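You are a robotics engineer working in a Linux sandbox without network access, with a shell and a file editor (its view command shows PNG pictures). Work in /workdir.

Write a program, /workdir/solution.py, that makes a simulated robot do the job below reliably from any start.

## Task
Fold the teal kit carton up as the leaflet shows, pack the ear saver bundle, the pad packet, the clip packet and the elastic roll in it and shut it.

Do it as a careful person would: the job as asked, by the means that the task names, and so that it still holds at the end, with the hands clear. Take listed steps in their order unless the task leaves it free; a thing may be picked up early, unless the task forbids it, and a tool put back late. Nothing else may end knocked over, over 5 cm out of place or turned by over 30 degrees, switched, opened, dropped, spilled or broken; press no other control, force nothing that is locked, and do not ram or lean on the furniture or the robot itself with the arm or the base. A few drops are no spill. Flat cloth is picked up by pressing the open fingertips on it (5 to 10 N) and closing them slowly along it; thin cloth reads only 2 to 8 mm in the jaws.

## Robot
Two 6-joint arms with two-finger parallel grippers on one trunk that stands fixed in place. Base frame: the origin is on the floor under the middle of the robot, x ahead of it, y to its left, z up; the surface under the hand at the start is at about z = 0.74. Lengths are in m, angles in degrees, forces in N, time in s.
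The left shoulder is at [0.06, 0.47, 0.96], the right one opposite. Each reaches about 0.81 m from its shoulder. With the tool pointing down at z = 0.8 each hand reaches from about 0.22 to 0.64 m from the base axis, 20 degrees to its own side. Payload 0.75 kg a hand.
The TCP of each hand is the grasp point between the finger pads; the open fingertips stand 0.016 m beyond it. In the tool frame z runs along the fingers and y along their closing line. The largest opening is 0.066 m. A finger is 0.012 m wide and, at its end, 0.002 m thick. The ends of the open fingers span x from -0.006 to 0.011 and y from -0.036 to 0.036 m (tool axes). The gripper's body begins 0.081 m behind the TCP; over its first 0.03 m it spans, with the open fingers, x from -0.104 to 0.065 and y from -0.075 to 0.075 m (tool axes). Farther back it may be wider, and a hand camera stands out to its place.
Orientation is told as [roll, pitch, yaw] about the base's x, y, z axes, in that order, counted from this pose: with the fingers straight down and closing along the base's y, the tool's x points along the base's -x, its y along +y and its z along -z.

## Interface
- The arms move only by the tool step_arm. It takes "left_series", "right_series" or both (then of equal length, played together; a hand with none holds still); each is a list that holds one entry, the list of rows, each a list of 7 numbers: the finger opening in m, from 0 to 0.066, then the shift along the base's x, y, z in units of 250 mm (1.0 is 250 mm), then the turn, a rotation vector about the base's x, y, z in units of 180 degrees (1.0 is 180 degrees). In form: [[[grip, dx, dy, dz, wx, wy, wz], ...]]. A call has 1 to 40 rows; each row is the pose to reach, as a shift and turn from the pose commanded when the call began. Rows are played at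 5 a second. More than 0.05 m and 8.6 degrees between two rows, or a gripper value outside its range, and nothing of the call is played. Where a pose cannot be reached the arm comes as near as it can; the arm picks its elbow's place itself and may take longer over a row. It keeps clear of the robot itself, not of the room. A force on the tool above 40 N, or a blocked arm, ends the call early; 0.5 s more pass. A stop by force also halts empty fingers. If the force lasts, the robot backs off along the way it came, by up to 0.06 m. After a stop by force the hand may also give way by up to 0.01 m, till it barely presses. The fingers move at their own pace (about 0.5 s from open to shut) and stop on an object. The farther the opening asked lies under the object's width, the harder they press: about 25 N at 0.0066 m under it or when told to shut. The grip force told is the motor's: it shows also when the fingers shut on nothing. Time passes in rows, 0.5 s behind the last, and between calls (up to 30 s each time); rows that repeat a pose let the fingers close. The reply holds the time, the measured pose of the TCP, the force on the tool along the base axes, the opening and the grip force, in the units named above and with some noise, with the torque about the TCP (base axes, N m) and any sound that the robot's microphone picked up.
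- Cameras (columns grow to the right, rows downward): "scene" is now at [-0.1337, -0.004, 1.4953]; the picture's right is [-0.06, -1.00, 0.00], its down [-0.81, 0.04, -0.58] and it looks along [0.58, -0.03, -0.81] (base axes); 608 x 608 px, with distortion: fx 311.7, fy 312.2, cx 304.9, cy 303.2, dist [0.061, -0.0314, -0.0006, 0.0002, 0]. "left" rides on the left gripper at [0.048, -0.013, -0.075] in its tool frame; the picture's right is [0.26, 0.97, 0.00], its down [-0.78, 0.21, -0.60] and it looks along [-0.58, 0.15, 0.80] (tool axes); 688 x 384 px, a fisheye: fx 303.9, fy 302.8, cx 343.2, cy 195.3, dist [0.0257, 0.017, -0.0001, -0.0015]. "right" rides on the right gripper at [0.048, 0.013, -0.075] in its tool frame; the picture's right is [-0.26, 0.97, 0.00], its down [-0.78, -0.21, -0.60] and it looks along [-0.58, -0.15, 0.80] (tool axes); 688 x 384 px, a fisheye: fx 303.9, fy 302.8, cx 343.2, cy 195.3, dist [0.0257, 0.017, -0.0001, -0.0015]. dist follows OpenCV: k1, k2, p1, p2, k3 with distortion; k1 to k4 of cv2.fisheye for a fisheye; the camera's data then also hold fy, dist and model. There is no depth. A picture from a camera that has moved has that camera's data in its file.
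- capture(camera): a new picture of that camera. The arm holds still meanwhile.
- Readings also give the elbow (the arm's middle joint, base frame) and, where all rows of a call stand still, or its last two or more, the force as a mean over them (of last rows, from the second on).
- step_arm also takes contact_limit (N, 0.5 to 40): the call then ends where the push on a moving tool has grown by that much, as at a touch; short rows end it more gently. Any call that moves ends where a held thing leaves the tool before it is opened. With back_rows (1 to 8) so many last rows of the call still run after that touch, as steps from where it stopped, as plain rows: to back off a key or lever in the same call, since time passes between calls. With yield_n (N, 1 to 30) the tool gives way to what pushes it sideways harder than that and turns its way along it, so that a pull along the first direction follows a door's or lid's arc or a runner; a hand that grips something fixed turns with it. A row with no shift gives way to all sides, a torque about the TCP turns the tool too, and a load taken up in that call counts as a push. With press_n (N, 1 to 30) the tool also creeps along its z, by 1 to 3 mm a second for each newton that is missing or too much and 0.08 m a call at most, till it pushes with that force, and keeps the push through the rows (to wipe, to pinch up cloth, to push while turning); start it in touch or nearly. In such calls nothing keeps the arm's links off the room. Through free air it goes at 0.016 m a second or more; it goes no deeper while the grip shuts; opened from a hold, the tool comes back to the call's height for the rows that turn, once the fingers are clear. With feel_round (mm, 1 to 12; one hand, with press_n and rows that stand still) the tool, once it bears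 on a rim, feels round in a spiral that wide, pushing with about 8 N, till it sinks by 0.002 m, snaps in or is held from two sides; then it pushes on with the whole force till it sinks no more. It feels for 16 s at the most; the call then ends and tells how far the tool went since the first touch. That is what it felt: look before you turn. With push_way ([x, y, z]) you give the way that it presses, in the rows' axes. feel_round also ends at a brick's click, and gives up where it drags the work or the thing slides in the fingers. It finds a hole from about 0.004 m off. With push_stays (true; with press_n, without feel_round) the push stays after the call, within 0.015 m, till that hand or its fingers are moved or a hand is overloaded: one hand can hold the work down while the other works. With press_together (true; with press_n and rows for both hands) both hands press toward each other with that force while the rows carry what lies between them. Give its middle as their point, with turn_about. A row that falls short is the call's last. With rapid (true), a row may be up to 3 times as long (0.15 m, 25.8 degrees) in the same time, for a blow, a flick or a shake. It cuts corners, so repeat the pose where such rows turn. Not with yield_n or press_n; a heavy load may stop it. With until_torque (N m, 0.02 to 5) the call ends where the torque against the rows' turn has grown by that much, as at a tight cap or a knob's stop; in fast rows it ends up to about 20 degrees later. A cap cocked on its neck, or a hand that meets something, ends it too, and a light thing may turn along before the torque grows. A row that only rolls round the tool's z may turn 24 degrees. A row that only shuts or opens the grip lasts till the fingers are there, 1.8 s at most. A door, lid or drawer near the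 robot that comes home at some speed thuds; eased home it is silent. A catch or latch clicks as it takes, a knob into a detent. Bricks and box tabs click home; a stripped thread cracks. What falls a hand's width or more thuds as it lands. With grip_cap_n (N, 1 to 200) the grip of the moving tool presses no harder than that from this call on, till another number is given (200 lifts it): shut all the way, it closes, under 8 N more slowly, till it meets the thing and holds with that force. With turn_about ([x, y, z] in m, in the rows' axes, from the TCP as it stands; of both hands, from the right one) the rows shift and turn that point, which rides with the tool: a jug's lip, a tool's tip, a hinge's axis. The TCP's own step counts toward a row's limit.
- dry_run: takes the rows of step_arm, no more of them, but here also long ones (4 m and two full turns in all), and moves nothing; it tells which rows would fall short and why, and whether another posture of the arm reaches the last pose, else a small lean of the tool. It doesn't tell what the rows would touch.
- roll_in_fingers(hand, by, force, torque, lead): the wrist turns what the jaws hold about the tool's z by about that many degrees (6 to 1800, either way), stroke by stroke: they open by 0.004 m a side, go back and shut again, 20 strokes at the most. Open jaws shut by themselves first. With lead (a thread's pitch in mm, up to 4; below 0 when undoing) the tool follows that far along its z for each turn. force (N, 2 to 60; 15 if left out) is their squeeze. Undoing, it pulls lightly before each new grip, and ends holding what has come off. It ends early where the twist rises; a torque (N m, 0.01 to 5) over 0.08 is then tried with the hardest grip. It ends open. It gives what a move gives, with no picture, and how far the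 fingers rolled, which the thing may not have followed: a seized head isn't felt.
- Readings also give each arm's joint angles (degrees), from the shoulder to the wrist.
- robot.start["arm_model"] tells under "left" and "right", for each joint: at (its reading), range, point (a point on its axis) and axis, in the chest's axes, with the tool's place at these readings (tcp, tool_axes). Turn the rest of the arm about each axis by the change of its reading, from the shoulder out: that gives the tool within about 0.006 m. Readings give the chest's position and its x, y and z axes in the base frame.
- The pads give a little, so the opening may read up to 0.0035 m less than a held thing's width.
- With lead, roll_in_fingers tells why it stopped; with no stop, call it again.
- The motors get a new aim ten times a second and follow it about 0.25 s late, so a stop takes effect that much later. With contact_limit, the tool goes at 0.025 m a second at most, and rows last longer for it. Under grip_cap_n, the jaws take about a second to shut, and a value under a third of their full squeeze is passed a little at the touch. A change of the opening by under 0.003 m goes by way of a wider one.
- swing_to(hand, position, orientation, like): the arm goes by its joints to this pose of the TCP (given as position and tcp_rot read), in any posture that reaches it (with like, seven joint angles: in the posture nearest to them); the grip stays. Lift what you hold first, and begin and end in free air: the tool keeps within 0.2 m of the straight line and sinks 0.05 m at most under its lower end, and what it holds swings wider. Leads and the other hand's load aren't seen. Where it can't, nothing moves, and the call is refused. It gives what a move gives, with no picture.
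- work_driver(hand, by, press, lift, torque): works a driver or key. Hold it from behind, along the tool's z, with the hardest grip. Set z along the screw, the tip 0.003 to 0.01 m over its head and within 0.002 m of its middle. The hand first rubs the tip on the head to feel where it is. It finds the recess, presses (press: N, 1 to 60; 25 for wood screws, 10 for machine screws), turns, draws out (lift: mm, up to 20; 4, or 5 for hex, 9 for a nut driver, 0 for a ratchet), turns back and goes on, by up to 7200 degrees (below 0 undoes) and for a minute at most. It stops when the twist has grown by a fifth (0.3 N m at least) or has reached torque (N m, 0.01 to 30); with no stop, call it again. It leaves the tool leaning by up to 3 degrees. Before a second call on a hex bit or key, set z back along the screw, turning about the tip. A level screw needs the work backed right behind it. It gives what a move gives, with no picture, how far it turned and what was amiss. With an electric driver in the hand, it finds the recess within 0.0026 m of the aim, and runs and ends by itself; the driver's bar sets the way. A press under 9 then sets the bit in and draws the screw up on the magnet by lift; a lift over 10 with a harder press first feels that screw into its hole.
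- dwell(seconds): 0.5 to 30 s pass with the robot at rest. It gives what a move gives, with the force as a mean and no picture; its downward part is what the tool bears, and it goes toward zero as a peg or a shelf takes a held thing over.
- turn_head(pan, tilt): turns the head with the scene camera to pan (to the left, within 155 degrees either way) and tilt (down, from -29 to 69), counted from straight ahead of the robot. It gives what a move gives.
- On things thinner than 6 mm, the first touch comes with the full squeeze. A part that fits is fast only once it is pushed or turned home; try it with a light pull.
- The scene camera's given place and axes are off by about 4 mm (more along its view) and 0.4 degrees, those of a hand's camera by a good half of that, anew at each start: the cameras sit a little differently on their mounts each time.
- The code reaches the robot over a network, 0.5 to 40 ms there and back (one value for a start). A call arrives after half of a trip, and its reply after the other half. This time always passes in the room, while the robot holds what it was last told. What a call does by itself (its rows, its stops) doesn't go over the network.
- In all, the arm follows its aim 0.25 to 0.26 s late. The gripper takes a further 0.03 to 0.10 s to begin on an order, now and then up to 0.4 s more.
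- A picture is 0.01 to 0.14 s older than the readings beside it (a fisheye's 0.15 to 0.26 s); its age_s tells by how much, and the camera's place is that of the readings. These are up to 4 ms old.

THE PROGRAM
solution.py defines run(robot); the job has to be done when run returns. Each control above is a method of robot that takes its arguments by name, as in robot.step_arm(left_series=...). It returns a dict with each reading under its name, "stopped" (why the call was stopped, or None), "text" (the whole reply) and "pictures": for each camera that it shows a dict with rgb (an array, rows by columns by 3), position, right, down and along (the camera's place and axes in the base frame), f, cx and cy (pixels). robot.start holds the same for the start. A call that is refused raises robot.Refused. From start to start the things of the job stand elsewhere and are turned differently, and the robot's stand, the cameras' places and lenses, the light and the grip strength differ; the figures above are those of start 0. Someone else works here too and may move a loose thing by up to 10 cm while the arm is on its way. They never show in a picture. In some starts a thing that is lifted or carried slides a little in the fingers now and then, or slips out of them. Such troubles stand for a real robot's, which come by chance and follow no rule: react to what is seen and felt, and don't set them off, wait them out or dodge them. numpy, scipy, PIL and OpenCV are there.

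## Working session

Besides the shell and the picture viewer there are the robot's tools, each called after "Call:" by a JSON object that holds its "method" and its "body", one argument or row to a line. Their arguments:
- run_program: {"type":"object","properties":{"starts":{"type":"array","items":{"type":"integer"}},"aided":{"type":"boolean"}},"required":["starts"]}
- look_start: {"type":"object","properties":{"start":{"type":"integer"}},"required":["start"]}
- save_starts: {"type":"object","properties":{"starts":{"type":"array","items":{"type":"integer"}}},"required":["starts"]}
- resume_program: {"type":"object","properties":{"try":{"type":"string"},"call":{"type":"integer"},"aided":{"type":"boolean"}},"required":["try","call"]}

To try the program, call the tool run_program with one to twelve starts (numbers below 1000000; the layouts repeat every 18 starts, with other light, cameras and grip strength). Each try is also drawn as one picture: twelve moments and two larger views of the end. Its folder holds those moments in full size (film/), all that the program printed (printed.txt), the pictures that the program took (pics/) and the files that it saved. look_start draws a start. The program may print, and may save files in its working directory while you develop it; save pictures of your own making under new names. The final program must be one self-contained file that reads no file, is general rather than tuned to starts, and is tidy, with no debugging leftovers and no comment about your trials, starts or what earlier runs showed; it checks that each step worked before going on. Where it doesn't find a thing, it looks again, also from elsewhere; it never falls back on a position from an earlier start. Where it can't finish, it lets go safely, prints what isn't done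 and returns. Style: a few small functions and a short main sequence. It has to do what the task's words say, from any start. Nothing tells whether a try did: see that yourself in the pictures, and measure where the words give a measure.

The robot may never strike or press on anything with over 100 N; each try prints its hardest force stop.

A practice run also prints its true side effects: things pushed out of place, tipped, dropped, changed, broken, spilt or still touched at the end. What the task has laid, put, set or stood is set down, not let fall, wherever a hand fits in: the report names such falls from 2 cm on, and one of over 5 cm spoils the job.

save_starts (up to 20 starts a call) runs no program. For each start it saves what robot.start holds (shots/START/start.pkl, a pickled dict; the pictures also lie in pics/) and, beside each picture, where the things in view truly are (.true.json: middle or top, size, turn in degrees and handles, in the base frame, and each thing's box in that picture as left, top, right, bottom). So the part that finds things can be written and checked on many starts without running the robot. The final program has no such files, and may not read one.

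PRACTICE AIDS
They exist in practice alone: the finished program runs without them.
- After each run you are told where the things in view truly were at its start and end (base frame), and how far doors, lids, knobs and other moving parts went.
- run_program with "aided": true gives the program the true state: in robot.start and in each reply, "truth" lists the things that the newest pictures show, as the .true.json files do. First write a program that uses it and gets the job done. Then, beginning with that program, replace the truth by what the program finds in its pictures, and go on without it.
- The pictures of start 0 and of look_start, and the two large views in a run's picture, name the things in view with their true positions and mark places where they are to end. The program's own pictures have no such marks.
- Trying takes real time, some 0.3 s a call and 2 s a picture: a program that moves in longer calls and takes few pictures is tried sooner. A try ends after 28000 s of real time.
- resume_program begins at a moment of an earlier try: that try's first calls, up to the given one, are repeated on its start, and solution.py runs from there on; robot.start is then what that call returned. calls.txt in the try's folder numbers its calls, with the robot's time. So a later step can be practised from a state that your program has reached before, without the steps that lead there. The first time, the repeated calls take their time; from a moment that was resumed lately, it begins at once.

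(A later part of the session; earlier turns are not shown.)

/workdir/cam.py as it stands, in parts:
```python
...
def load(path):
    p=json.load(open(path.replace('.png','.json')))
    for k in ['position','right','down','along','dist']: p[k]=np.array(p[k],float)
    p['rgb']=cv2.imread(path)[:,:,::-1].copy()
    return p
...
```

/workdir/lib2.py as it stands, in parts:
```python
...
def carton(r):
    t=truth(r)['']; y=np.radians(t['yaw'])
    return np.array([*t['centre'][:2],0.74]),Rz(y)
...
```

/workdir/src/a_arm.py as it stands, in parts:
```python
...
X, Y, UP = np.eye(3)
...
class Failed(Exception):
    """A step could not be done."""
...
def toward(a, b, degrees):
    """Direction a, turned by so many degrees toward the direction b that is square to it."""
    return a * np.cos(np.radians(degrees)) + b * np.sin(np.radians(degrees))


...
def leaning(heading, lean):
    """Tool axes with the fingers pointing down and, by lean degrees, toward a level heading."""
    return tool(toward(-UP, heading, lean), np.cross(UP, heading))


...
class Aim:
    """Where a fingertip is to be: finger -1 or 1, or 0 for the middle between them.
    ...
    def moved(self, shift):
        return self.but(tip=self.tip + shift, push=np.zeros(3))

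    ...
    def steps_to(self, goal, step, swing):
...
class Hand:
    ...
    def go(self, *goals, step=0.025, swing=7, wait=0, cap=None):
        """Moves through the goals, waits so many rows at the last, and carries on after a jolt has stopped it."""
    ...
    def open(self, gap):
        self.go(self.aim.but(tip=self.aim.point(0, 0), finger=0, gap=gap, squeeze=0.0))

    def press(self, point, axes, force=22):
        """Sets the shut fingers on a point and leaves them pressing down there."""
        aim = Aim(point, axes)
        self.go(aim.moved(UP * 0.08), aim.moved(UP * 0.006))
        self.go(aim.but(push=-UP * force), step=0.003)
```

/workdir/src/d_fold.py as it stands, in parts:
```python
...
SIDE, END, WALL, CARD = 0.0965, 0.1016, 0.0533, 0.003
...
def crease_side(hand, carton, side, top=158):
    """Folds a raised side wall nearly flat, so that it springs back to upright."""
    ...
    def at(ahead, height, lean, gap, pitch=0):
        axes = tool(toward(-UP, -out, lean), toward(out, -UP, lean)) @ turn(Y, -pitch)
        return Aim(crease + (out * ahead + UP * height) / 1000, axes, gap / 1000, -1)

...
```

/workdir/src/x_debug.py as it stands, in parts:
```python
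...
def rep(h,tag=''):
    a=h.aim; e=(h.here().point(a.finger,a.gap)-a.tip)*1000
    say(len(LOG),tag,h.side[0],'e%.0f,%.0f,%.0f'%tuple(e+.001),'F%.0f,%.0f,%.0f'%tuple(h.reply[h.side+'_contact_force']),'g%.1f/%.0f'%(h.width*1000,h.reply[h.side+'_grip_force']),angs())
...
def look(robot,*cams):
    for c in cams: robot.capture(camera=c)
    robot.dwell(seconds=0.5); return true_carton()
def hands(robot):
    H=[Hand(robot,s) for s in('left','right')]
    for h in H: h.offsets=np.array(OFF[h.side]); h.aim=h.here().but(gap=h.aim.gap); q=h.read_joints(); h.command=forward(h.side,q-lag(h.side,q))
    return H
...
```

```bash
cd /workdir && ls && cat mk.sh && cat src/a_arm.py
```

```text
H.pkl
cam.py
dry.py
geo0.py
head.py
lay.py
lib0.py
lib1.py
lib2.py
m1.py
mk.sh
mont.py
old
pics
runs
shots
solution.py
src
start0
t.py
vis0.py
cat src/a_arm.py src/d_fold.py src/x_debug.py $1 > solution.py
"""Folds the teal kit carton as its leaflet shows, packs the four parts of the kit in it and shuts it."""
import re

import cv2
import numpy as np
from scipy import ndimage
from scipy.optimize import least_squares
from scipy.spatial import cKDTree
from scipy.spatial.transform import Rotation

X, Y, UP = np.eye(3)
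TABLE = 0.74


class Failed(Exception):
    """A step could not be done."""


# ---------------------------------------------------------------- geometry

def unit(v):
    return np.asarray(v, float) / np.linalg.norm(v)


def turn(axis, degrees):
    return Rotation.from_rotvec(np.radians(degrees) * np.asarray(axis, float)).as_matrix()


def toward(a, b, degrees):
    """Direction a, turned by so many degrees toward the direction b that is square to it."""
    return a * np.cos(np.radians(degrees)) + b * np.sin(np.radians(degrees))


def tool(along, closing):
    """Tool axes with the fingers pointing along one direction and closing along another."""
    z = unit(along)
    y = unit(closing - z * (closing @ z))
    return np.stack([np.cross(y, z), y, z], 1)


def leaning(heading, lean):
    """Tool axes with the fingers pointing down and, by lean degrees, toward a level heading."""
    return tool(toward(-UP, heading, lean), np.cross(UP, heading))


# ---------------------------------------------------------------- arms

DOWN = np.diag([-1.0, 1.0, -1.0])
SHOULDER = {'left': np.array([0.06, 0.47, 0.96]), 'right': np.array([0.06, -0.47, 0.96])}
UPPER_ARM, FOREARM, WRIST_TO_TCP, TCP_TO_TIP, ELBOW_BEND = 0.30585, 0.3, 0.1998, 0.016, 11.227
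FLANGE = turn(Y, -90) @ DOWN
JOINT_STIFFNESS = np.array([145, 265, 227, 100, 100, 10.4])


def links(side, q):
    """For joint angles q: the TCP, the tool axes, and each joint's axis and place."""
    waist = turn(UP, q[0])
    forearm = waist @ turn(Y, q[1] + q[2] - 90)
    rolled = forearm @ turn(X, q[3])
    axes = rolled @ turn(Y, q[4]) @ turn(X, q[5]) @ FLANGE
    elbow = SHOULDER[side] + toward(UP, waist[:, 0], q[1] + ELBOW_BEND) * UPPER_ARM
    wrist = elbow + forearm[:, 0] * FOREARM
    hinges = np.array([UP, waist[:, 1], waist[:, 1], forearm[:, 0], rolled[:, 1], axes[:, 2]])
    return wrist + axes[:, 2] * WRIST_TO_TCP, axes, hinges, np.array([SHOULDER[side]] * 2 + [elbow] + [wrist] * 3)


def forward(side, q):
    return links(side, q)[:2]


def inverse(side, tcp, axes):
    wrist = tcp - axes[:, 2] * WRIST_TO_TCP - SHOULDER[side]
    out = np.hypot(*wrist[:2])
    far = min(np.linalg.norm(wrist), UPPER_ARM + FOREARM - 1e-4)
    waist = np.degrees(np.arctan2(wrist[1], wrist[0]))
    rise = np.arccos((UPPER_ARM ** 2 + far ** 2 - FOREARM ** 2) / (2 * UPPER_ARM * far))
    inner = np.arccos((UPPER_ARM ** 2 + FOREARM ** 2 - far ** 2) / (2 * UPPER_ARM * FOREARM))
    shoulder = np.degrees(np.arctan2(out, wrist[2]) - rise) - ELBOW_BEND
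    elbow = 180 - np.degrees(inner) + ELBOW_BEND
    m = (turn(UP, waist) @ turn(Y, shoulder + elbow - 90)).T @ axes @ FLANGE.T
    hand = np.arctan2(m[1, 0], -m[2, 0]), np.arccos(np.clip(m[0, 0], -1, 1)), np.arctan2(m[0, 1], m[0, 2])
    return np.array([waist, shoulder, elbow, *np.degrees(hand)])


def lag(side, q, motion=0.0, push=np.zeros(3)):
    """Degrees by which the soft joints stay off their command, from weight, friction and a push at the tips."""
    tcp, axes, hinges, places = links(side, q)
    upper, fore = np.sin(np.radians(q[1] + ELBOW_BEND)), np.sin(np.radians(q[1] + q[2]))
    hand = hinges @ np.cross(UP, axes[:, 2])
    sag = np.array([0, 1.03 * upper + 0.78 * fore, 0.38 * fore, 0, 0, 0]) + hand * [0, 0.12, 0.21, 0.19, 0.13, 0]
    friction = np.array([0.16, 0.57 + 0.42 * sag[1], 0.4 + 0.09 * sag[2], 0.14, 0.23, 0.19])
    torque = np.cross(hinges, tcp + axes[:, 2] * TCP_TO_TIP - places) @ push
    return sag - motion * friction - np.degrees(torque / JOINT_STIFFNESS)


class Aim:
    """Where a fingertip is to be: finger -1 or 1, or 0 for the middle between them.

    The jaws are expected to stand at gap and are told to go to gap less squeeze.
    """

    def __init__(self, tip, axes, gap=0.0, finger=0, push=np.zeros(3), squeeze=0.0):
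        self.tip, self.axes, self.gap = np.asarray(tip, float), axes, gap
        self.finger, self.push, self.squeeze = finger, push, squeeze

    def but(self, **changes):
        return Aim(**{**vars(self), **changes})

    def moved(self, shift):
        return self.but(tip=self.tip + shift, push=np.zeros(3))

    def point(self, finger, gap):
        return self.tip + self.axes[:, 1] * (finger * gap - self.finger * self.gap) / 2

    def joints(self, side):
        return inverse(side, self.point(0, 0) - self.axes[:, 2] * TCP_TO_TIP, self.axes)

    def steps_to(self, goal, step, swing):
        start = self.point(goal.finger, goal.gap)
        spin = Rotation.from_matrix(goal.axes @ self.axes.T).as_rotvec()
        count = 1 + int(max(np.linalg.norm(goal.tip - start) / step, np.degrees(np.linalg.norm(spin)) / swing,
                            np.linalg.norm(goal.push - self.push) / 5))
        return [goal.but(tip=start + (goal.tip - start) * f, push=self.push + (goal.push - self.push) * f,
                         axes=Rotation.from_rotvec(spin * f).as_matrix() @ self.axes)
                for f in np.arange(1, count + 1) / count]


class Hand:
    """One arm, moved by the true place of its fingertips."""

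    def __init__(self, robot, side):
        self.robot, self.side, self.reply = robot, side, robot.start
        self.offsets = np.zeros(6)
        self.aim = self.here().but(gap=np.clip(self.width, 0, 0.066))
        self.command = None

    @property
    def width(self):
        return self.reply[self.side + '_width']

    def read_joints(self):
        axes = Rotation.from_euler('xyz', self.reply[self.side + '_tcp_rot'], degrees=True).as_matrix() @ DOWN
        return inverse(self.side, np.array(self.reply[self.side + '_position']), axes)

    def here(self):
        tcp, axes = forward(self.side, self.read_joints() + self.offsets)
        return Aim(tcp + axes[:, 2] * TCP_TO_TIP, axes, self.width)

    def swing(self, aim):
        """Goes to the aim by the joints, which also makes the arm's commanded pose known."""
        q = aim.joints(self.side)
        tcp, axes = forward(self.side, q - self.offsets - lag(self.side, q))
        angles = Rotation.from_matrix(axes @ DOWN).as_euler('xyz', degrees=True)
        self.reply = self.robot.swing_to(hand=self.side, position=tcp.tolist(), orientation=angles.tolist())
        self.command = tcp, axes
        self.aim = self.aim.but(tip=aim.point(0, 0), axes=aim.axes, finger=0, push=np.zeros(3))

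    def play(self, aims, **options):
        """Plays one row for each aim and returns how many of them were reached."""
        joints = np.array([aim.joints(self.side) for aim in [self.aim] + aims])
        motion = np.clip(np.diff(joints, axis=0) / 0.03, -1, 1)
        arrived = np.flatnonzero(~motion[1:].any(1)) + 1
        motion[arrived] = motion[arrived - 1]
        poses = [forward(self.side, q - self.offsets - lag(self.side, q, m, aim.push))
                 for q, m, aim in zip(joints[1:], motion, aims)]
        origin, axes = self.command
        rows = [[float(np.clip(aim.gap - aim.squeeze, 0, 0.066)), *((p - origin) / 0.25).tolist(),
                 *(Rotation.from_matrix(r @ axes.T).as_rotvec() / np.pi).tolist()] for (p, r), aim in zip(poses, aims)]
        self.reply = self.robot.step_arm(**{self.side + '_series': [rows]}, **options)
        self.command, self.aim = poses[-1], aims[-1]
        if not self.reply['stopped'] and not any('out of reach' in key for key in self.reply):
            return len(aims)
        say('STOP', self.reply['stopped'], [v for k, v in self.reply.items() if 'out of reach' in k])  # DEBUG
        row = re.search(r'row (\d+)', self.reply['stopped'] or '')
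        done = int(row[1]) - 1 if row else len(aims) - 1
        self.aim = aims[done]
        self.swing(self.here())
        return done

    def go(self, *goals, step=0.025, swing=7, wait=0, cap=None):
        """Moves through the goals, waits so many rows at the last, and carries on after a jolt has stopped it."""
        aims = []
        for start, goal in zip((self.aim,) + goals, goals):
            aims += start.steps_to(goal, step, swing)
        aims += aims[-1:] * (2 + wait)
        stops = 0
        while aims:
            done = self.play(aims[:40], **({'grip_cap_n': cap} if cap else {}))
            stops += done < len(aims[:40])
            if stops > 2:
                raise Failed(f'the {self.side} arm is blocked')
            aims = aims[done:]

    def rise(self, height=0.08):
        self.go(self.aim.moved(UP * height))

    def shut(self, force=27):
        self.go(self.aim.but(tip=self.aim.point(0, 0), finger=0, gap=0.0), wait=3, cap=force)
        return self.width

    def open(self, gap):
        self.go(self.aim.but(tip=self.aim.point(0, 0), finger=0, gap=gap, squeeze=0.0))

    def press(self, point, axes, force=22):
        """Sets the shut fingers on a point and leaves them pressing down there."""
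        aim = Aim(point, axes)
        self.go(aim.moved(UP * 0.08), aim.moved(UP * 0.006))
        self.go(aim.but(push=-UP * force), step=0.003)
```

```bash
cd /workdir && cat src/d_fold.py && cat src/x_debug.py && cat m1.py && cat dry.py
```

```text
# ---------------------------------------------------------------- folding

SIDE, END, WALL, CARD = 0.0965, 0.1016, 0.0533, 0.003


def rock_wall_up(hand, carton, side, along, reach):
    """Levers a flat side wall up until its edge stands at most reach outside its crease.

    One fingertip presses into the crease while the other nips the wall's edge and is rocked up over it;
    each rock leaves the card a little higher and so gives the next a better hold.
    """
    out, crease = carton.axes[:, 0] * side, carton.at(SIDE * side, along, CARD)

    def fork(roll, gap, force, squeeze=0.0):
        return Aim(crease, tool(toward(-UP, out, roll), toward(out, UP, roll) * side), gap, -side, -UP * force, squeeze)

    def height(finger):
        return hand.here().point(finger, 0.059)[2]

    crease = crease - out * 0.006
    hand.go(fork(-7, 0.065, 0).moved(UP * 0.075), fork(-7, 0.065, 0).moved(UP * 0.011))
    hand.go(fork(-7, 0.065, 10), step=0.002)
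    table = height(side)
    hand.go(fork(1, 0.065, 20), swing=3)
    crease[2] = height(-side)
    level = np.degrees((table + 0.0002 - crease[2]) / 0.059)
    hand.go(fork(level + 1, 0.065, 20))
    level += 1 - np.degrees((height(side) - table - 0.0002) / 0.059)
    say('table %.4f card %.4f level %.1f' % (table, crease[2], level))  # DEBUG
    gap = 0.059
    for top in [level + 12.5] + [47] * 7:
        hand.go(fork(level, gap, 20, 0.066), cap=10, wait=2)
        gap = hand.width
        rep(hand, 'pinch %.1f' % ((height(side) - table) * 1000))  # DEBUG
        crease = crease + out * ((hand.here().point(-side, gap) - crease) @ out)
        if gap < reach:
            return fork(0, CARD, 3, CARD)
        wide = min(0.066, gap + 0.008)
        hand.go(fork(top, gap, 18, 0.006), wait=2, cap=12, swing=5)
        rep(hand, 'top')  # DEBUG
        hand.go(fork(top / 4, gap, 14, 0.006), *[fork(top / 4, wide, 14)] * 2, fork(level, wide, 20))
    raise Failed('a side wall would not come up')


def wall_grip(carton, side, along, gap=0.0):
    return Aim(carton.at(SIDE * side, along, 0.007), tool(-UP, carton.axes[:, 0]), gap)


def crease_side(hand, carton, side, top=158):
    """Folds a raised side wall nearly flat, so that it springs back to upright."""
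    out, hinge = carton.axes[:, 0] * side, carton.at(SIDE * side, 0.06, CARD / 2)
    axes = leaning(-carton.axes[:, 1], 28)

    def arc(angles):
        return [Aim(hinge + toward(out, UP, a) * 0.044 + toward(-UP, out, a) * 0.0035 + UP * 0.002, axes) for a in angles]

    beside = Aim(hinge + out * 0.048 + UP * 0.032, axes)
    hand.go(beside.moved(UP * 0.045), beside)
    hand.go(*arc(np.linspace(50, top - 25, 7)), *arc(np.linspace(top - 20, top, 5)), wait=15)
    rep(hand, 'side over')  # DEBUG
    back = arc(np.linspace(top - 12, 76, 7))
    hand.go(*back, back[-1].moved(UP * 0.03))
    rep(hand, 'side rest')  # DEBUG


def fold_ear(hand, carton, side, end, top=140):
    """Sweeps an ear well past square with one finger, low down so that its side wall does not tip."""
    inward, ahead = -carton.axes[:, 0] * side, carton.axes[:, 1] * end
    axes = leaning(-ahead, 35)
    hinge = carton.at(0.098 * side, 0.1033 * end, 0.02)

    def arc(angles):
        return [Aim(hinge + toward(ahead, inward, a) * 0.043, axes, 0.066, -np.sign(axes[:, 1] @ inward)) for a in angles]

    sweep, back = arc(np.linspace(-48, top, 13)), arc(np.linspace(top - 15, 55, 5))
    hand.go(sweep[0].moved(UP * 0.055), *sweep, wait=4)
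    rep(hand, 'ear over')  # DEBUG
    hand.go(*back, back[-1].moved(UP * 0.055))
    rep(hand, 'ear rest')  # DEBUG


def roll_front_wall(left, right, carton):
    out, crease = -carton.axes[:, 1], carton.at(0.01, -END, 0)

    def at(ahead, height, lean, gap, pitch=0):
        axes = tool(toward(-UP, -out, lean), toward(out, -UP, lean)) @ turn(Y, -pitch)
        return Aim(crease + (out * ahead + UP * height) / 1000, axes, gap / 1000, -1)

    grip = wall_grip(carton, 1, -0.04, 0.04).moved(UP * 0.005)
    right.go(grip.moved(UP * 0.06), grip)
    right.shut()
    right.go(right.aim.moved(UP * 0.028), step=0.007)
    left.go(at(130, 80, 45, 0), at(130, 9, 45, 0), at(100, 9, 45, 0))
    rep(left, 'under')  # DEBUG
    right.go(grip.but(gap=0.0).moved(UP * 0.003), step=0.007)
    right.open(0.04)
    right.rise(0.06)
    right.press(carton.at(0, 0.04, CARD), tool(toward(-UP, out, 28), UP), 25)
    rep(right, 'hold')  # DEBUG
    for ks in ([(96, 30, 45, 0), (85, 48, 45, 0)], [(60, 55, 45, 0)], [(32, 70, 45, 20), (8, 78, 45, 40)], [(-10, 75, 45, 40), (-28, 66, 42, 40, 5)], [(-36, 54, 25, 42, 10)], [(-35, 40, 8, 38, 15)], [(-25, 31, 0, 27, 15)], [(-15, 29, 0, 17, 15)], [(-8, 29, 0, 10, 15)]):
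        left.go(*[at(*k) for k in ks], step=0.008, swing=4)
        rep(left, str(ks[-1][:2]))
        if ks[-1][0] in (-28, -25): left.robot.capture(camera='right')
    left.shut()
    rep(left, 'pinch'); left.robot.capture(camera='right')
    left.open(0.04)
    left.rise()
    rep(left, 'free')


import pickle, time
OFF={'left':[0.84,-0.27,0.21,-1.79,1.38,1.02],'right':[1.4,0.0,0.1,-2.74,-0.84,0.5]}
LOG=[]; SEEN={}; LAST={}
OUT=open('out.txt','w') if __name__!='dry' else None
def say(*a): print(*a,file=OUT,flush=True)
class Spy:
    def __init__(s,robot): s.r=robot; s.start=robot.start; s.Refused=robot.Refused; LAST['r']=robot.start
    def __getattr__(s,n):
        def f(**k):
            r=getattr(s.r,n)(**k); LOG.append((n,k,r))
            if n!='capture': LAST['r']=r
            for key in r:
                if 'sound' in key or 'hear' in key: say('   SOUND',len(LOG),r[key])
            return r
        return f
def truth(): return {t['name'].replace('teal kit carton','').strip():t for t in LAST['r'].get('truth',[])}
def angs():
    T=truth(); s=''
    for n,t in T.items():
        if 'now' in t and abs(t['now']-SEEN.get(n,0))>1.4: SEEN[n]=t['now']; s+=''.join(w[0] for w in n.split())+'=%.0f '%t['now']
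    c='C%d,%d,%d/%d/%d'%(*np.round(np.array(T['']['centre'])*1000),T['']['yaw']%360,T['']['tilt']) if '' in T else ''
    if c!=SEEN.get('C'): SEEN['C']=c; s+=c
    return s
def rep(h,tag=''):
    a=h.aim; e=(h.here().point(a.finger,a.gap)-a.tip)*1000
    say(len(LOG),tag,h.side[0],'e%.0f,%.0f,%.0f'%tuple(e+.001),'F%.0f,%.0f,%.0f'%tuple(h.reply[h.side+'_contact_force']),'g%.1f/%.0f'%(h.width*1000,h.reply[h.side+'_grip_force']),angs())
class Pose:
    def __init__(s,x,y,yaw): s.origin=np.array([x,y,TABLE]); s.axes=turn(UP,yaw)
    def at(s,*p): return s.origin+s.axes@p
def true_carton():
    t=truth()['']; return Pose(*t['centre'][:2],t['yaw'])
def look(robot,*cams):
    for c in cams: robot.capture(camera=c)
    robot.dwell(seconds=0.5); return true_carton()
def hands(robot):
    H=[Hand(robot,s) for s in('left','right')]
    for h in H: h.offsets=np.array(OFF[h.side]); h.aim=h.here().but(gap=h.aim.gap); q=h.read_joints(); h.command=forward(h.side,q-lag(h.side,q))
    return H
def run(robot):
    try: main(Spy(robot))
    except Failed as e: say('FAILED',e)
    finally: pickle.dump((robot.start,LOG),open('log.pkl','wb'))
def main(robot):
    left,right=hands(robot)
    left.swing(Aim([0.3,0.2,0.9],leaning(-Y,20))); right.swing(Aim([0.3,-0.2,0.9],leaning(Y,0)))
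    c=look(robot,'scene','right')
    for side,y in ((1,0.0),(-1,0.06)):
        grip=rock_wall_up(right,c,side,y,0.041); right.go(grip,wait=4,cap=27); rep(right,'face grip')
        right.go(wall_grip(Pose(0.365,-0.13,180),side,y).moved(-UP*0.003),step=0.012,swing=3); right.open(0.04); right.rise(0.07); rep(right,'moved')
        c=true_carton()
    right.go(Aim(c.at(0,0.08,0.1),leaning(Y,25)))
    c=look(robot,'scene'); left.press(c.at(0,-0.055,0.005),leaning(c.axes[:,1],27)); rep(left,'hold')
    for side in (-1,1): crease_side(right,c,side)
    for side in (1,-1): fold_ear(right,c,side,1)
    left.rise(); c=look(robot,'left'); left.go(left.aim.moved(Y*0.08)); right.press(c.at(0,0.04,0.005),leaning(-c.axes[:,1],28))
    for side in (-1,1): fold_ear(left,c,side,-1)
    right.rise(); left.go(Aim([0.33,0.15,0.86],leaning(-Y,35))); c=look(robot,'scene','right')
    roll_front_wall(left,right,c); look(robot,'scene','right','left'); rep(left)
"""python3 dry.py x y yaw [-v]: plays solution.py's main on ideal arms and reports limits and clearances per step"""
import sys,numpy as np
from scipy.spatial import cKDTree
G={'__name__':'dry'}; exec(compile(open('solution.py').read(),'solution.py','exec'),G); globals().update({k:v for k,v in G.items() if k!='__name__'})
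def box(x,y,z,s=0.012): return np.array(np.meshgrid(*[np.linspace(a,b,int(abs(b-a)/s)+2) for a,b in(x,y,z)])).reshape(3,-1).T
BODY=np.vstack([box((-.025,.025),(-.075,.075),(-.081,-.111)),box((-.104,0),(-.03,.03),(-.081,-.14)),box((0,.065),(-.03,.03),(-.07,-.11)),box((-.06,.025),(-.035,.035),(-.11,-.22))])-[0,0,0.016]
def fingers(g):
    return np.array([[sx*(0.006+0.35*min(u,0.06)),sy*(g/2+t*(0.002+0.3*u)),-u] for u in np.arange(0,0.1,0.006) for sx in(-1,0,1) for sy in(-1,1) for t in(0,1)])
def cloud(a): p=a.point(0,0); return p+fingers(a.gap)@a.axes.T,p+BODY@a.axes.T
x,y,yaw=map(float,sys.argv[1:4]); HS={}; ACC=[]; T=[0]
class FR:
    start={'left_position':[.3,.3,.97],'right_position':[.3,-.3,.97],**{h+k:v for h in SHOULDER for k,v in(('_tcp_rot',[0,0,0]),('_width',.003))}}
    def __getattr__(s,n): return lambda **k:s.start
class TT(dict):
    def __missing__(s,k): return {'now':45}
G['truth']=lambda:TT({'':dict(centre=[x,y,.741],yaw=yaw,tilt=0)})
def play(s,aims,**k):
    HS[s.side]=s; T[0]+=len(aims)*.2+.5
    for a in aims:
        s.aim=a; c={h:cloud(HS[h].aim) for h in HS}; hh=cKDTree(np.vstack(c['left'])).query(np.vstack(c['right']))[0].min() if len(c)>1 else 1
        q=a.joints(s.side); A=np.vstack(c[s.side]); lo=A[(A[:,2]<0.84)&(A[:,2]>0.775)]
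        ACC.append((s.side,[q[1],-q[2],abs(q[3]),q[4],-q[4],abs(q[5]),-(c[s.side][1][:,2].min()-.74)*1e3,-(lo[:,0].min() if len(lo) else .999)*1e3,A[:,0].max()*1e3,-hh*1e3]))
    return len(aims)
def rep(h=None,tag=''):
    for h in SHOULDER:
        a=[v for k,v in ACC if k==h]
        if a:
            m=np.max(a,0); bad=m>[66,-30,170,122,-8,172,-8,-185,560,-12]
            if bad.any() or '-v' in sys.argv: print('%3.0fs %-12s %s '%(T[0],tag,h[0])+' '.join('%s%s=%.0f'%('!'*int(b),n,abs(v) if i!=6 else -v) for i,(n,v,b) in enumerate(zip('sh el fr wp wpmin roll z xmin xmax hh'.split(),m,bad))))
    ACC.clear()
Hand.play=play; Hand.swing=lambda s,a:play(s,[a]); here0=Hand.here; Hand.here=lambda s:s.aim.but(tip=s.aim.point(0,0),finger=0) if hasattr(s,'aim') else here0(s); Hand.width=property(lambda s:max(0.003,s.aim.gap-0.006) if hasattr(s,'aim') else 0)
G['rep']=rep; G['say']=lambda*a:0; G['main'](FR()); rep(0,'end'); print('time',round(T[0]))
```

```bash
cd /workdir && ls runs | tail -8 && ls runs/031_start7 && cat runs/031_start7/out.txt && ls runs/031_start7/film runs/031_start7/pics | head -60
```

```text
024_start7
025_start7
026_start7
027_start7
028_start7
029_start7
030_start7
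031_start7
calls.txt
film
film.png
log.pkl
out.txt
pics
printed.txt
solution.py
table 0.7412 card 0.7437 level -2.1
10 pinch -0.1 r e-0,-2,-0 F-1,-2,13 g58.8/8 C392,-112,741/157/0
11 top r e-0,-2,-1 F4,5,14 g52.3/0 
13 pinch -0.0 r e1,-3,0 F0,-0,13 g57.6/9 C394,-113,741/157/0
14 top r e-1,-1,-1 F-3,-2,14 g49.2/0 rs=3 
16 pinch -0.1 r e1,-2,-0 F0,0,16 g55.0/9 C396,-114,741/157/0
17 top r e-3,-0,-0 F3,3,15 g49.9/5 rs=50 
19 pinch -0.2 r e2,-4,-0 F5,5,15 g46.6/8 rs=22 C398,-116,741/157/0
20 top r e-0,-2,1 F-9,-8,17 g44.2/11 rs=72 
22 pinch -0.1 r e4,-4,-0 F8,7,15 g39.6/6 rs=38 
23 face grip r e-3,0,1 F-2,0,2 g1.9/29 rs=88 C396,-115,741/157/0
26 moved r e0,-1,0 F0,0,-2 g40.1/0 rs=49 C381,-131,742/178/0
table 0.7407 card 0.7433 level -2.2
31 pinch 0.3 r e-1,-1,0 F9,4,16 g58.8/8 C380,-132,741/178/0
32 top r e-4,-2,-0 F-4,-2,15 g53.0/0 C380,-133,741/177/0
34 pinch -0.0 r e-2,-2,-0 F-6,-4,15 g58.8/8 C378,-133,741/178/0
35 top r e-2,-2,-1 F1,1,16 g51.8/0 C378,-133,741/177/0
37 pinch 0.2 r e-2,-2,0 F3,2,16 g58.8/8 C377,-133,741/177/0
38 top r e-2,-2,-1 F4,3,14 g51.1/0 ls=3 
40 pinch 0.0 r e-2,-2,-0 F-7,-3,15 g58.6/9 C375,-134,741/177/0
41 top r e-1,-2,0 F2,-2,15 g55.2/0 ls=9 C374,-134,741/177/0
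43 pinch -0.0 r e-3,-2,0 F-10,-6,14 g56.6/9 C372,-134,741/176/0
44 top r e-1,-3,-1 F4,-0,11 g48.7/0 ls=23 C369,-134,741/176/0
46 pinch -0.6 r e-6,-3,-0 F-2,-0,18 g50.6/8 ls=17 C367,-135,741/176/0
47 top r e-0,-2,0 F5,3,14 g46.1/6 ls=68 C365,-135,741/176/0
49 pinch -0.3 r e-6,-2,0 F-4,-2,20 g42.0/4 ls=33 C364,-135,741/176/0
50 top r e-1,-2,-1 F4,3,14 g34.6/0 ls=91 C365,-136,741/177/0
52 pinch 0.0 r e-5,-2,0 F-3,-0,16 g33.6/6 ls=48 C363,-137,741/177/0
53 face grip r e1,-1,-0 F11,7,3 g1.9/29 ls=89 C363,-138,741/178/0
56 moved r e0,-1,-0 F4,2,-1 g39.8/0 ls=49 C351,-137,742/180/0
61 hold l e-0,0,3 F14,-21,16 g0.0/23 C351,-138,741/180/0
63 side over r e11,-0,9 F7,1,4 g0.0/23 lbe=-7 ls=138 lfe=-7 C350,-137,741/179/0
64 side rest r e-0,-0,0 F4,2,-0 g0.0/22 lbe=-1 ls=78 lfe=-1 
66 side over r e-6,5,5 F-11,-1,9 g0.0/23 rbe=-27 rs=146 rfe=-27 C355,-134,741/181/0
67 side rest r e1,-1,-1 F0,-1,-3 g0.0/22 rbe=-11 rs=82 rfe=-11 
68 ear over r e1,-1,-1 F3,0,-2 g66.0/0 rbe=141 rs=78 
69 ear rest r e-0,-1,-1 F2,0,-1 g66.0/0 rbe=75 
70 ear over r e-2,-1,-0 F-5,-1,-1 g66.0/0 lbe=126 ls=76 C354,-134,741/181/0
71 ear rest r e-1,-0,-0 F-2,2,-1 g66.0/0 lbe=66 
78 ear over l e-1,1,-0 F-4,4,-1 g65.5/0 lfe=138 C351,-128,741/182/0
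79 ear rest l e1,0,-0 F5,-6,-2 g65.5/0 lfe=73 
STOP None ["row 9 (row 9: the arm would meet the robot's body; short by 0.014 m and 1.0 degrees)"]
runs/031_start7/film:
00_0s.png
01_10s.png
02_32s.png
03_47s.png
04_58s.png
05_80s.png
06_96s.png
07_118s.png
08_131s.png
09_153s.png
10_179s.png
11_192s.png

runs/031_start7/pics:
000_left.json
000_left.png
000_right.json
000_right.png
000_scene.json
000_scene.png
003_scene.json
003_scene.png
004_right.json
004_right.png
074_scene.json
074_scene.png
094_left.json
094_left.png
```

View /workdir/start0/pics/000_scene.png

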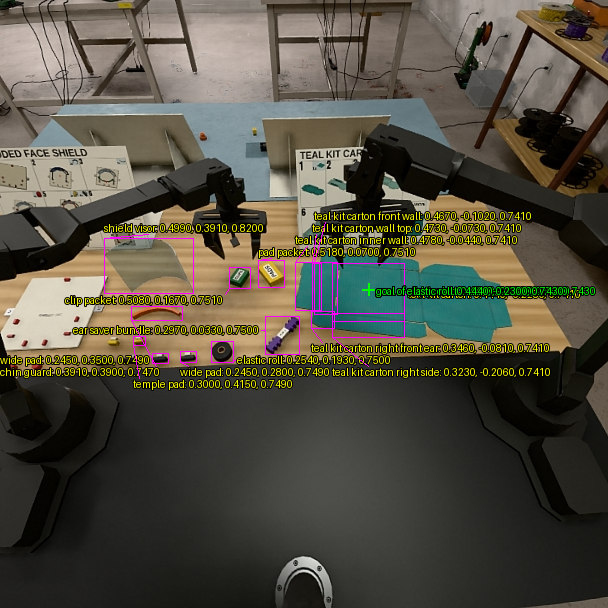

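View /workdir/runs/031_start7/film.png

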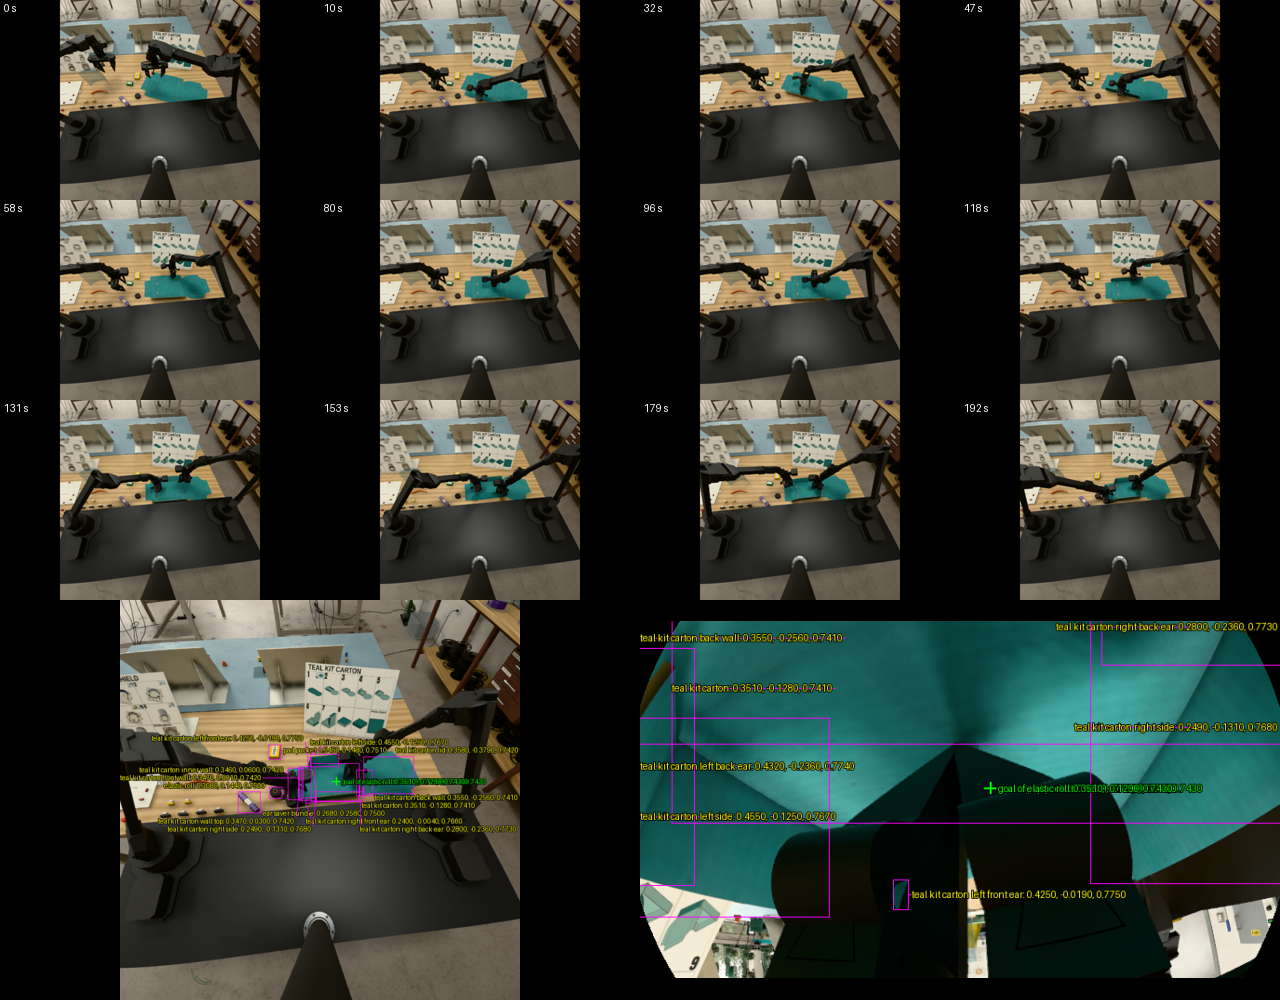

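```bash
cd /workdir && ls pics | head -80; cat runs/030_start7/out.txt | tail -30; cat runs/029_start7/out.txt | tail -30
```

```text
a.png
b.png
m0.png
m1.png
m2.png
8 pinch r e-6,2,1 F1,10,16 g54.7/4 C391,-111,741/157/0
9 top r e-1,-1,0 F3,4,9 g49.0/0 C389,-111,741/158/0
11 pinch r e-2,-1,1 F-4,-2,15 g47.3/4 C390,-110,741/158/0
12 top r e1,-2,-1 F7,5,12 g39.4/0 C389,-110,741/158/0
14 pinch r e-1,-1,0 F0,2,14 g46.1/8 
15 top r e1,-2,-1 F10,6,11 g37.9/0 
17 pinch r e-1,-1,1 F0,2,13 g45.6/8 C390,-110,741/158/0
18 top r e0,-2,-1 F-5,-3,12 g37.9/0 C389,-110,741/158/0
20 pinch r e-2,-1,0 F-0,-0,15 g44.6/8 
21 top r e1,-2,-1 F-7,-8,15 g36.7/0 
23 pinch r e-1,-2,1 F-1,-1,14 g43.4/8 
24 top r e1,-2,-1 F-1,-2,14 g36.0/0 
26 pinch r e0,-2,1 F4,4,14 g43.4/8 C390,-111,741/158/0
27 top r e1,-2,-0 F3,2,12 g36.0/0 C389,-111,741/158/0
29 pinch r e-0,-1,1 F1,2,12 g43.2/8 C390,-111,741/158/0
30 top r e-0,-2,-1 F-3,-3,14 g35.3/0 
7 raised r e1.1,-0.2,-0.4 F3,4,-2 g1.9/29 rs=85.2 rfe=74.5 rbe=73.9 lfe=77.4 ls=65 lbe=75.6 C362,-126,751/-179/4
8 under l e3.5,7.4,-3.8 F-3,7,-1 g0.0/20  C360,-131,751/179/5
11 let go r e0.7,-0.6,-1.4 F2,1,-2 g39.8/0 iw=1.9 wt=2.3 rs=84.3 fw=3 C359,-135,742/180/0
13 hold r e-1.4,-0.6,-1.3 F10,6,15 g0.0/23  C359,-136,741/180/0
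14 (8, 78) l e2.3,1.2,2.0 F-3,5,0 g39.6/0 iw=55.5 wt=14.4 fw=47.9 rfe=78.2 rs=80 C361,-143,741/178/0
15 (-28, 66) l e1.3,-2.5,8.1 F0,-1,3 g40.6/3 wt=12.4 iw=70.1 fw=75.4 rfe=85.7 lfe=90.8 rs=78 C361,-143,741/178/0
17 (-36, 54) l e1.0,-8.8,17.5 F0,-2,7 g43.2/3 iw=67.6 fw=87.7 rfe=89 lfe=108.8 ls=67.3 C361,-143,741/178/0
18 (-35, 40) l e0.5,-14.8,30.1 F-1,-2,10 g38.9/3 iw=69 fw=91.6 rfe=96.2 lfe=116.5 ls=69.5 C361,-143,741/178/0
19 (-25, 31) l e1.3,-18.8,38.5 F-4,3,15 g27.8/3 rfe=93.8 lfe=115.1 C361,-143,741/178/0
21 (-15, 29) l e1.7,-19.8,42.7 F3,-15,19 g17.8/2 iw=72.8 fw=82.9 rfe=87.7 lfe=103.3 ls=68.4 C361,-143,741/178/0
22 (-8, 29) l e1.7,-18.9,43.4 F1,-12,21 g9.8/1 iw=75.5 fw=75.7 rfe=85.8 lfe=93.2 C361,-143,741/178/0
23 pinch l e2.2,-17.2,43.2 F-7,7,20 g0.0/23 iw=78.5 wt=11.4 fw=69.8 rfe=84.1 lfe=85.8 C361,-143,741/178/0
    left hand out of reach, approached as far as the arm can row 1 (row 1: the arm can't take that pose from this posture; short by 0.0 m and 4.0 degrees)
STOP None
27 free l e0.3,0.6,-1.3 F-4,12,-4 g40.1/0 ls=69.6 iw=43.4 wt=3 rfe=76.8 fw=48.7 lfe=78.1 C361,-143,741/178/0
30  r e0.4,-6.4,-1.3 F2,-4,19 g0.0/23  C361,-143,741/178/0
```

```bash
cd /workdir && python3 - <<'E'
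s=open('src/a_arm.py').read()
s=s.replace("""            stops += done < len(aims[:40])
            if stops > 2:
                raise Failed(f'the {self.side} arm is blocked')
            aims = aims[done:]
""","""            stopped, aims = done < len(aims[:40]), aims[done:]
            if stopped:
                stops += 1
                if stops > 2:
                    raise Failed(f'the {self.side} arm is blocked')
                aims = self.aim.steps_to(aims[0], step, swing) + aims[1:]
""")
open('src/a_arm.py','w').write(s)
s=open('src/d_fold.py').read()
a=s.index('def crease_side'); b=s.index('def fold_ear')
s=s[:a]+'''def crease_side(hand, carton, side, top=162):
    """Folds a raised side wall nearly flat, so that it springs back to upright."""
    out, hinge = carton.axes[:, 0] * side, carton.at(SIDE * side, 0.06, CARD / 2)
    axes = leaning(-carton.axes[:, 1], 28)

    def arc(angles, force=0):
        return [Aim(hinge + toward(out, UP, a) * 0.044 + toward(-UP, out, a) * 0.0035 + UP * 0.002, axes,
                    push=toward(UP, -out, a) * force) for a in angles]

    beside = Aim(hinge + out * 0.048 + UP * 0.032, axes)
    hand.go(beside.moved(UP * 0.045), beside)
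    hand.go(*arc(np.linspace(50, top - 25, 7)), *arc(np.linspace(top - 20, top, 5), 6), wait=2)
    rep(hand, 'side over')  # DEBUG
    hand.go(*arc([top], 14), wait=2)
    rep(hand, 'side over')  # DEBUG
    hand.go(*arc([top], 20), wait=20)
    rep(hand, 'side over')  # DEBUG
    back = arc(np.linspace(top - 12, 84, 7))
    hand.go(*back, back[-1].moved(UP * 0.03))
    rep(hand, 'side rest')  # DEBUG


'''+s[b:]
open('src/d_fold.py','w').write(s)
E
cat > m2.py <<'E'
def main(robot):
    left,right=hands(robot)
    c=look(robot,'scene')
    right.go(Aim(c.at(0,0.08,0.1),leaning(Y,25)))
    left.press(c.at(0,-0.055,0.005),leaning(c.axes[:,1],27)); rep(left,'hold')
    for side in (-1,1): crease_side(right,c,side)
    look(robot,'scene','right'); rep(right)
E
sh mk.sh m2.py; python3 - <<'E'
import json,glob
for i in range(18):
    T=json.load(open(f'/workdir/shots/{i}/pics/000_scene.true.json'))
    T=T if isinstance(T,list) else T.get('things',T)
    for t in T:
        if 'leaflet' in t['name'] or 'stand' in t['name']: print(i,t)
    if i==0: print([t['name'] for t in T])
E
```

```text
['teal kit carton', 'ear saver bundle', 'teal kit carton inside', 'pad packet', 'clip packet', 'elastic roll', 'teal kit carton inner wall', 'wide pad', 'teal kit carton wall top', 'teal kit carton right front ear', 'shield visor', 'teal kit carton front wall', 'chin guard', 'teal kit carton right side', 'wide pad', 'temple pad']
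1 {'name': 'leaflet', 'centre': [0.692, -0.392, 0.873], 'size': [0.42, 0.193, 0.265], 'yaw': -82.0, 'tilt': 0, 'foot_top_z': [0.74, 1.005], 'box': [301, 169, 418, 278]}
3 {'name': 'leaflet', 'centre': [0.668, -0.303, 0.873], 'size': [0.42, 0.193, 0.265], 'yaw': -104.0, 'tilt': 0, 'foot_top_z': [0.74, 1.005], 'box': [318, 109, 472, 233]}
5 {'name': 'leaflet', 'centre': [0.732, -0.428, 0.873], 'size': [0.42, 0.193, 0.265], 'yaw': -98.0, 'tilt': 0, 'foot_top_z': [0.74, 1.005], 'box': [288, 214, 397, 299]}
11 {'name': 'leaflet', 'centre': [0.66, -0.273, 0.873], 'size': [0.42, 0.193, 0.265], 'yaw': -92.0, 'tilt': 0, 'foot_top_z': [0.74, 1.005], 'box': [284, 197, 407, 288]}
```

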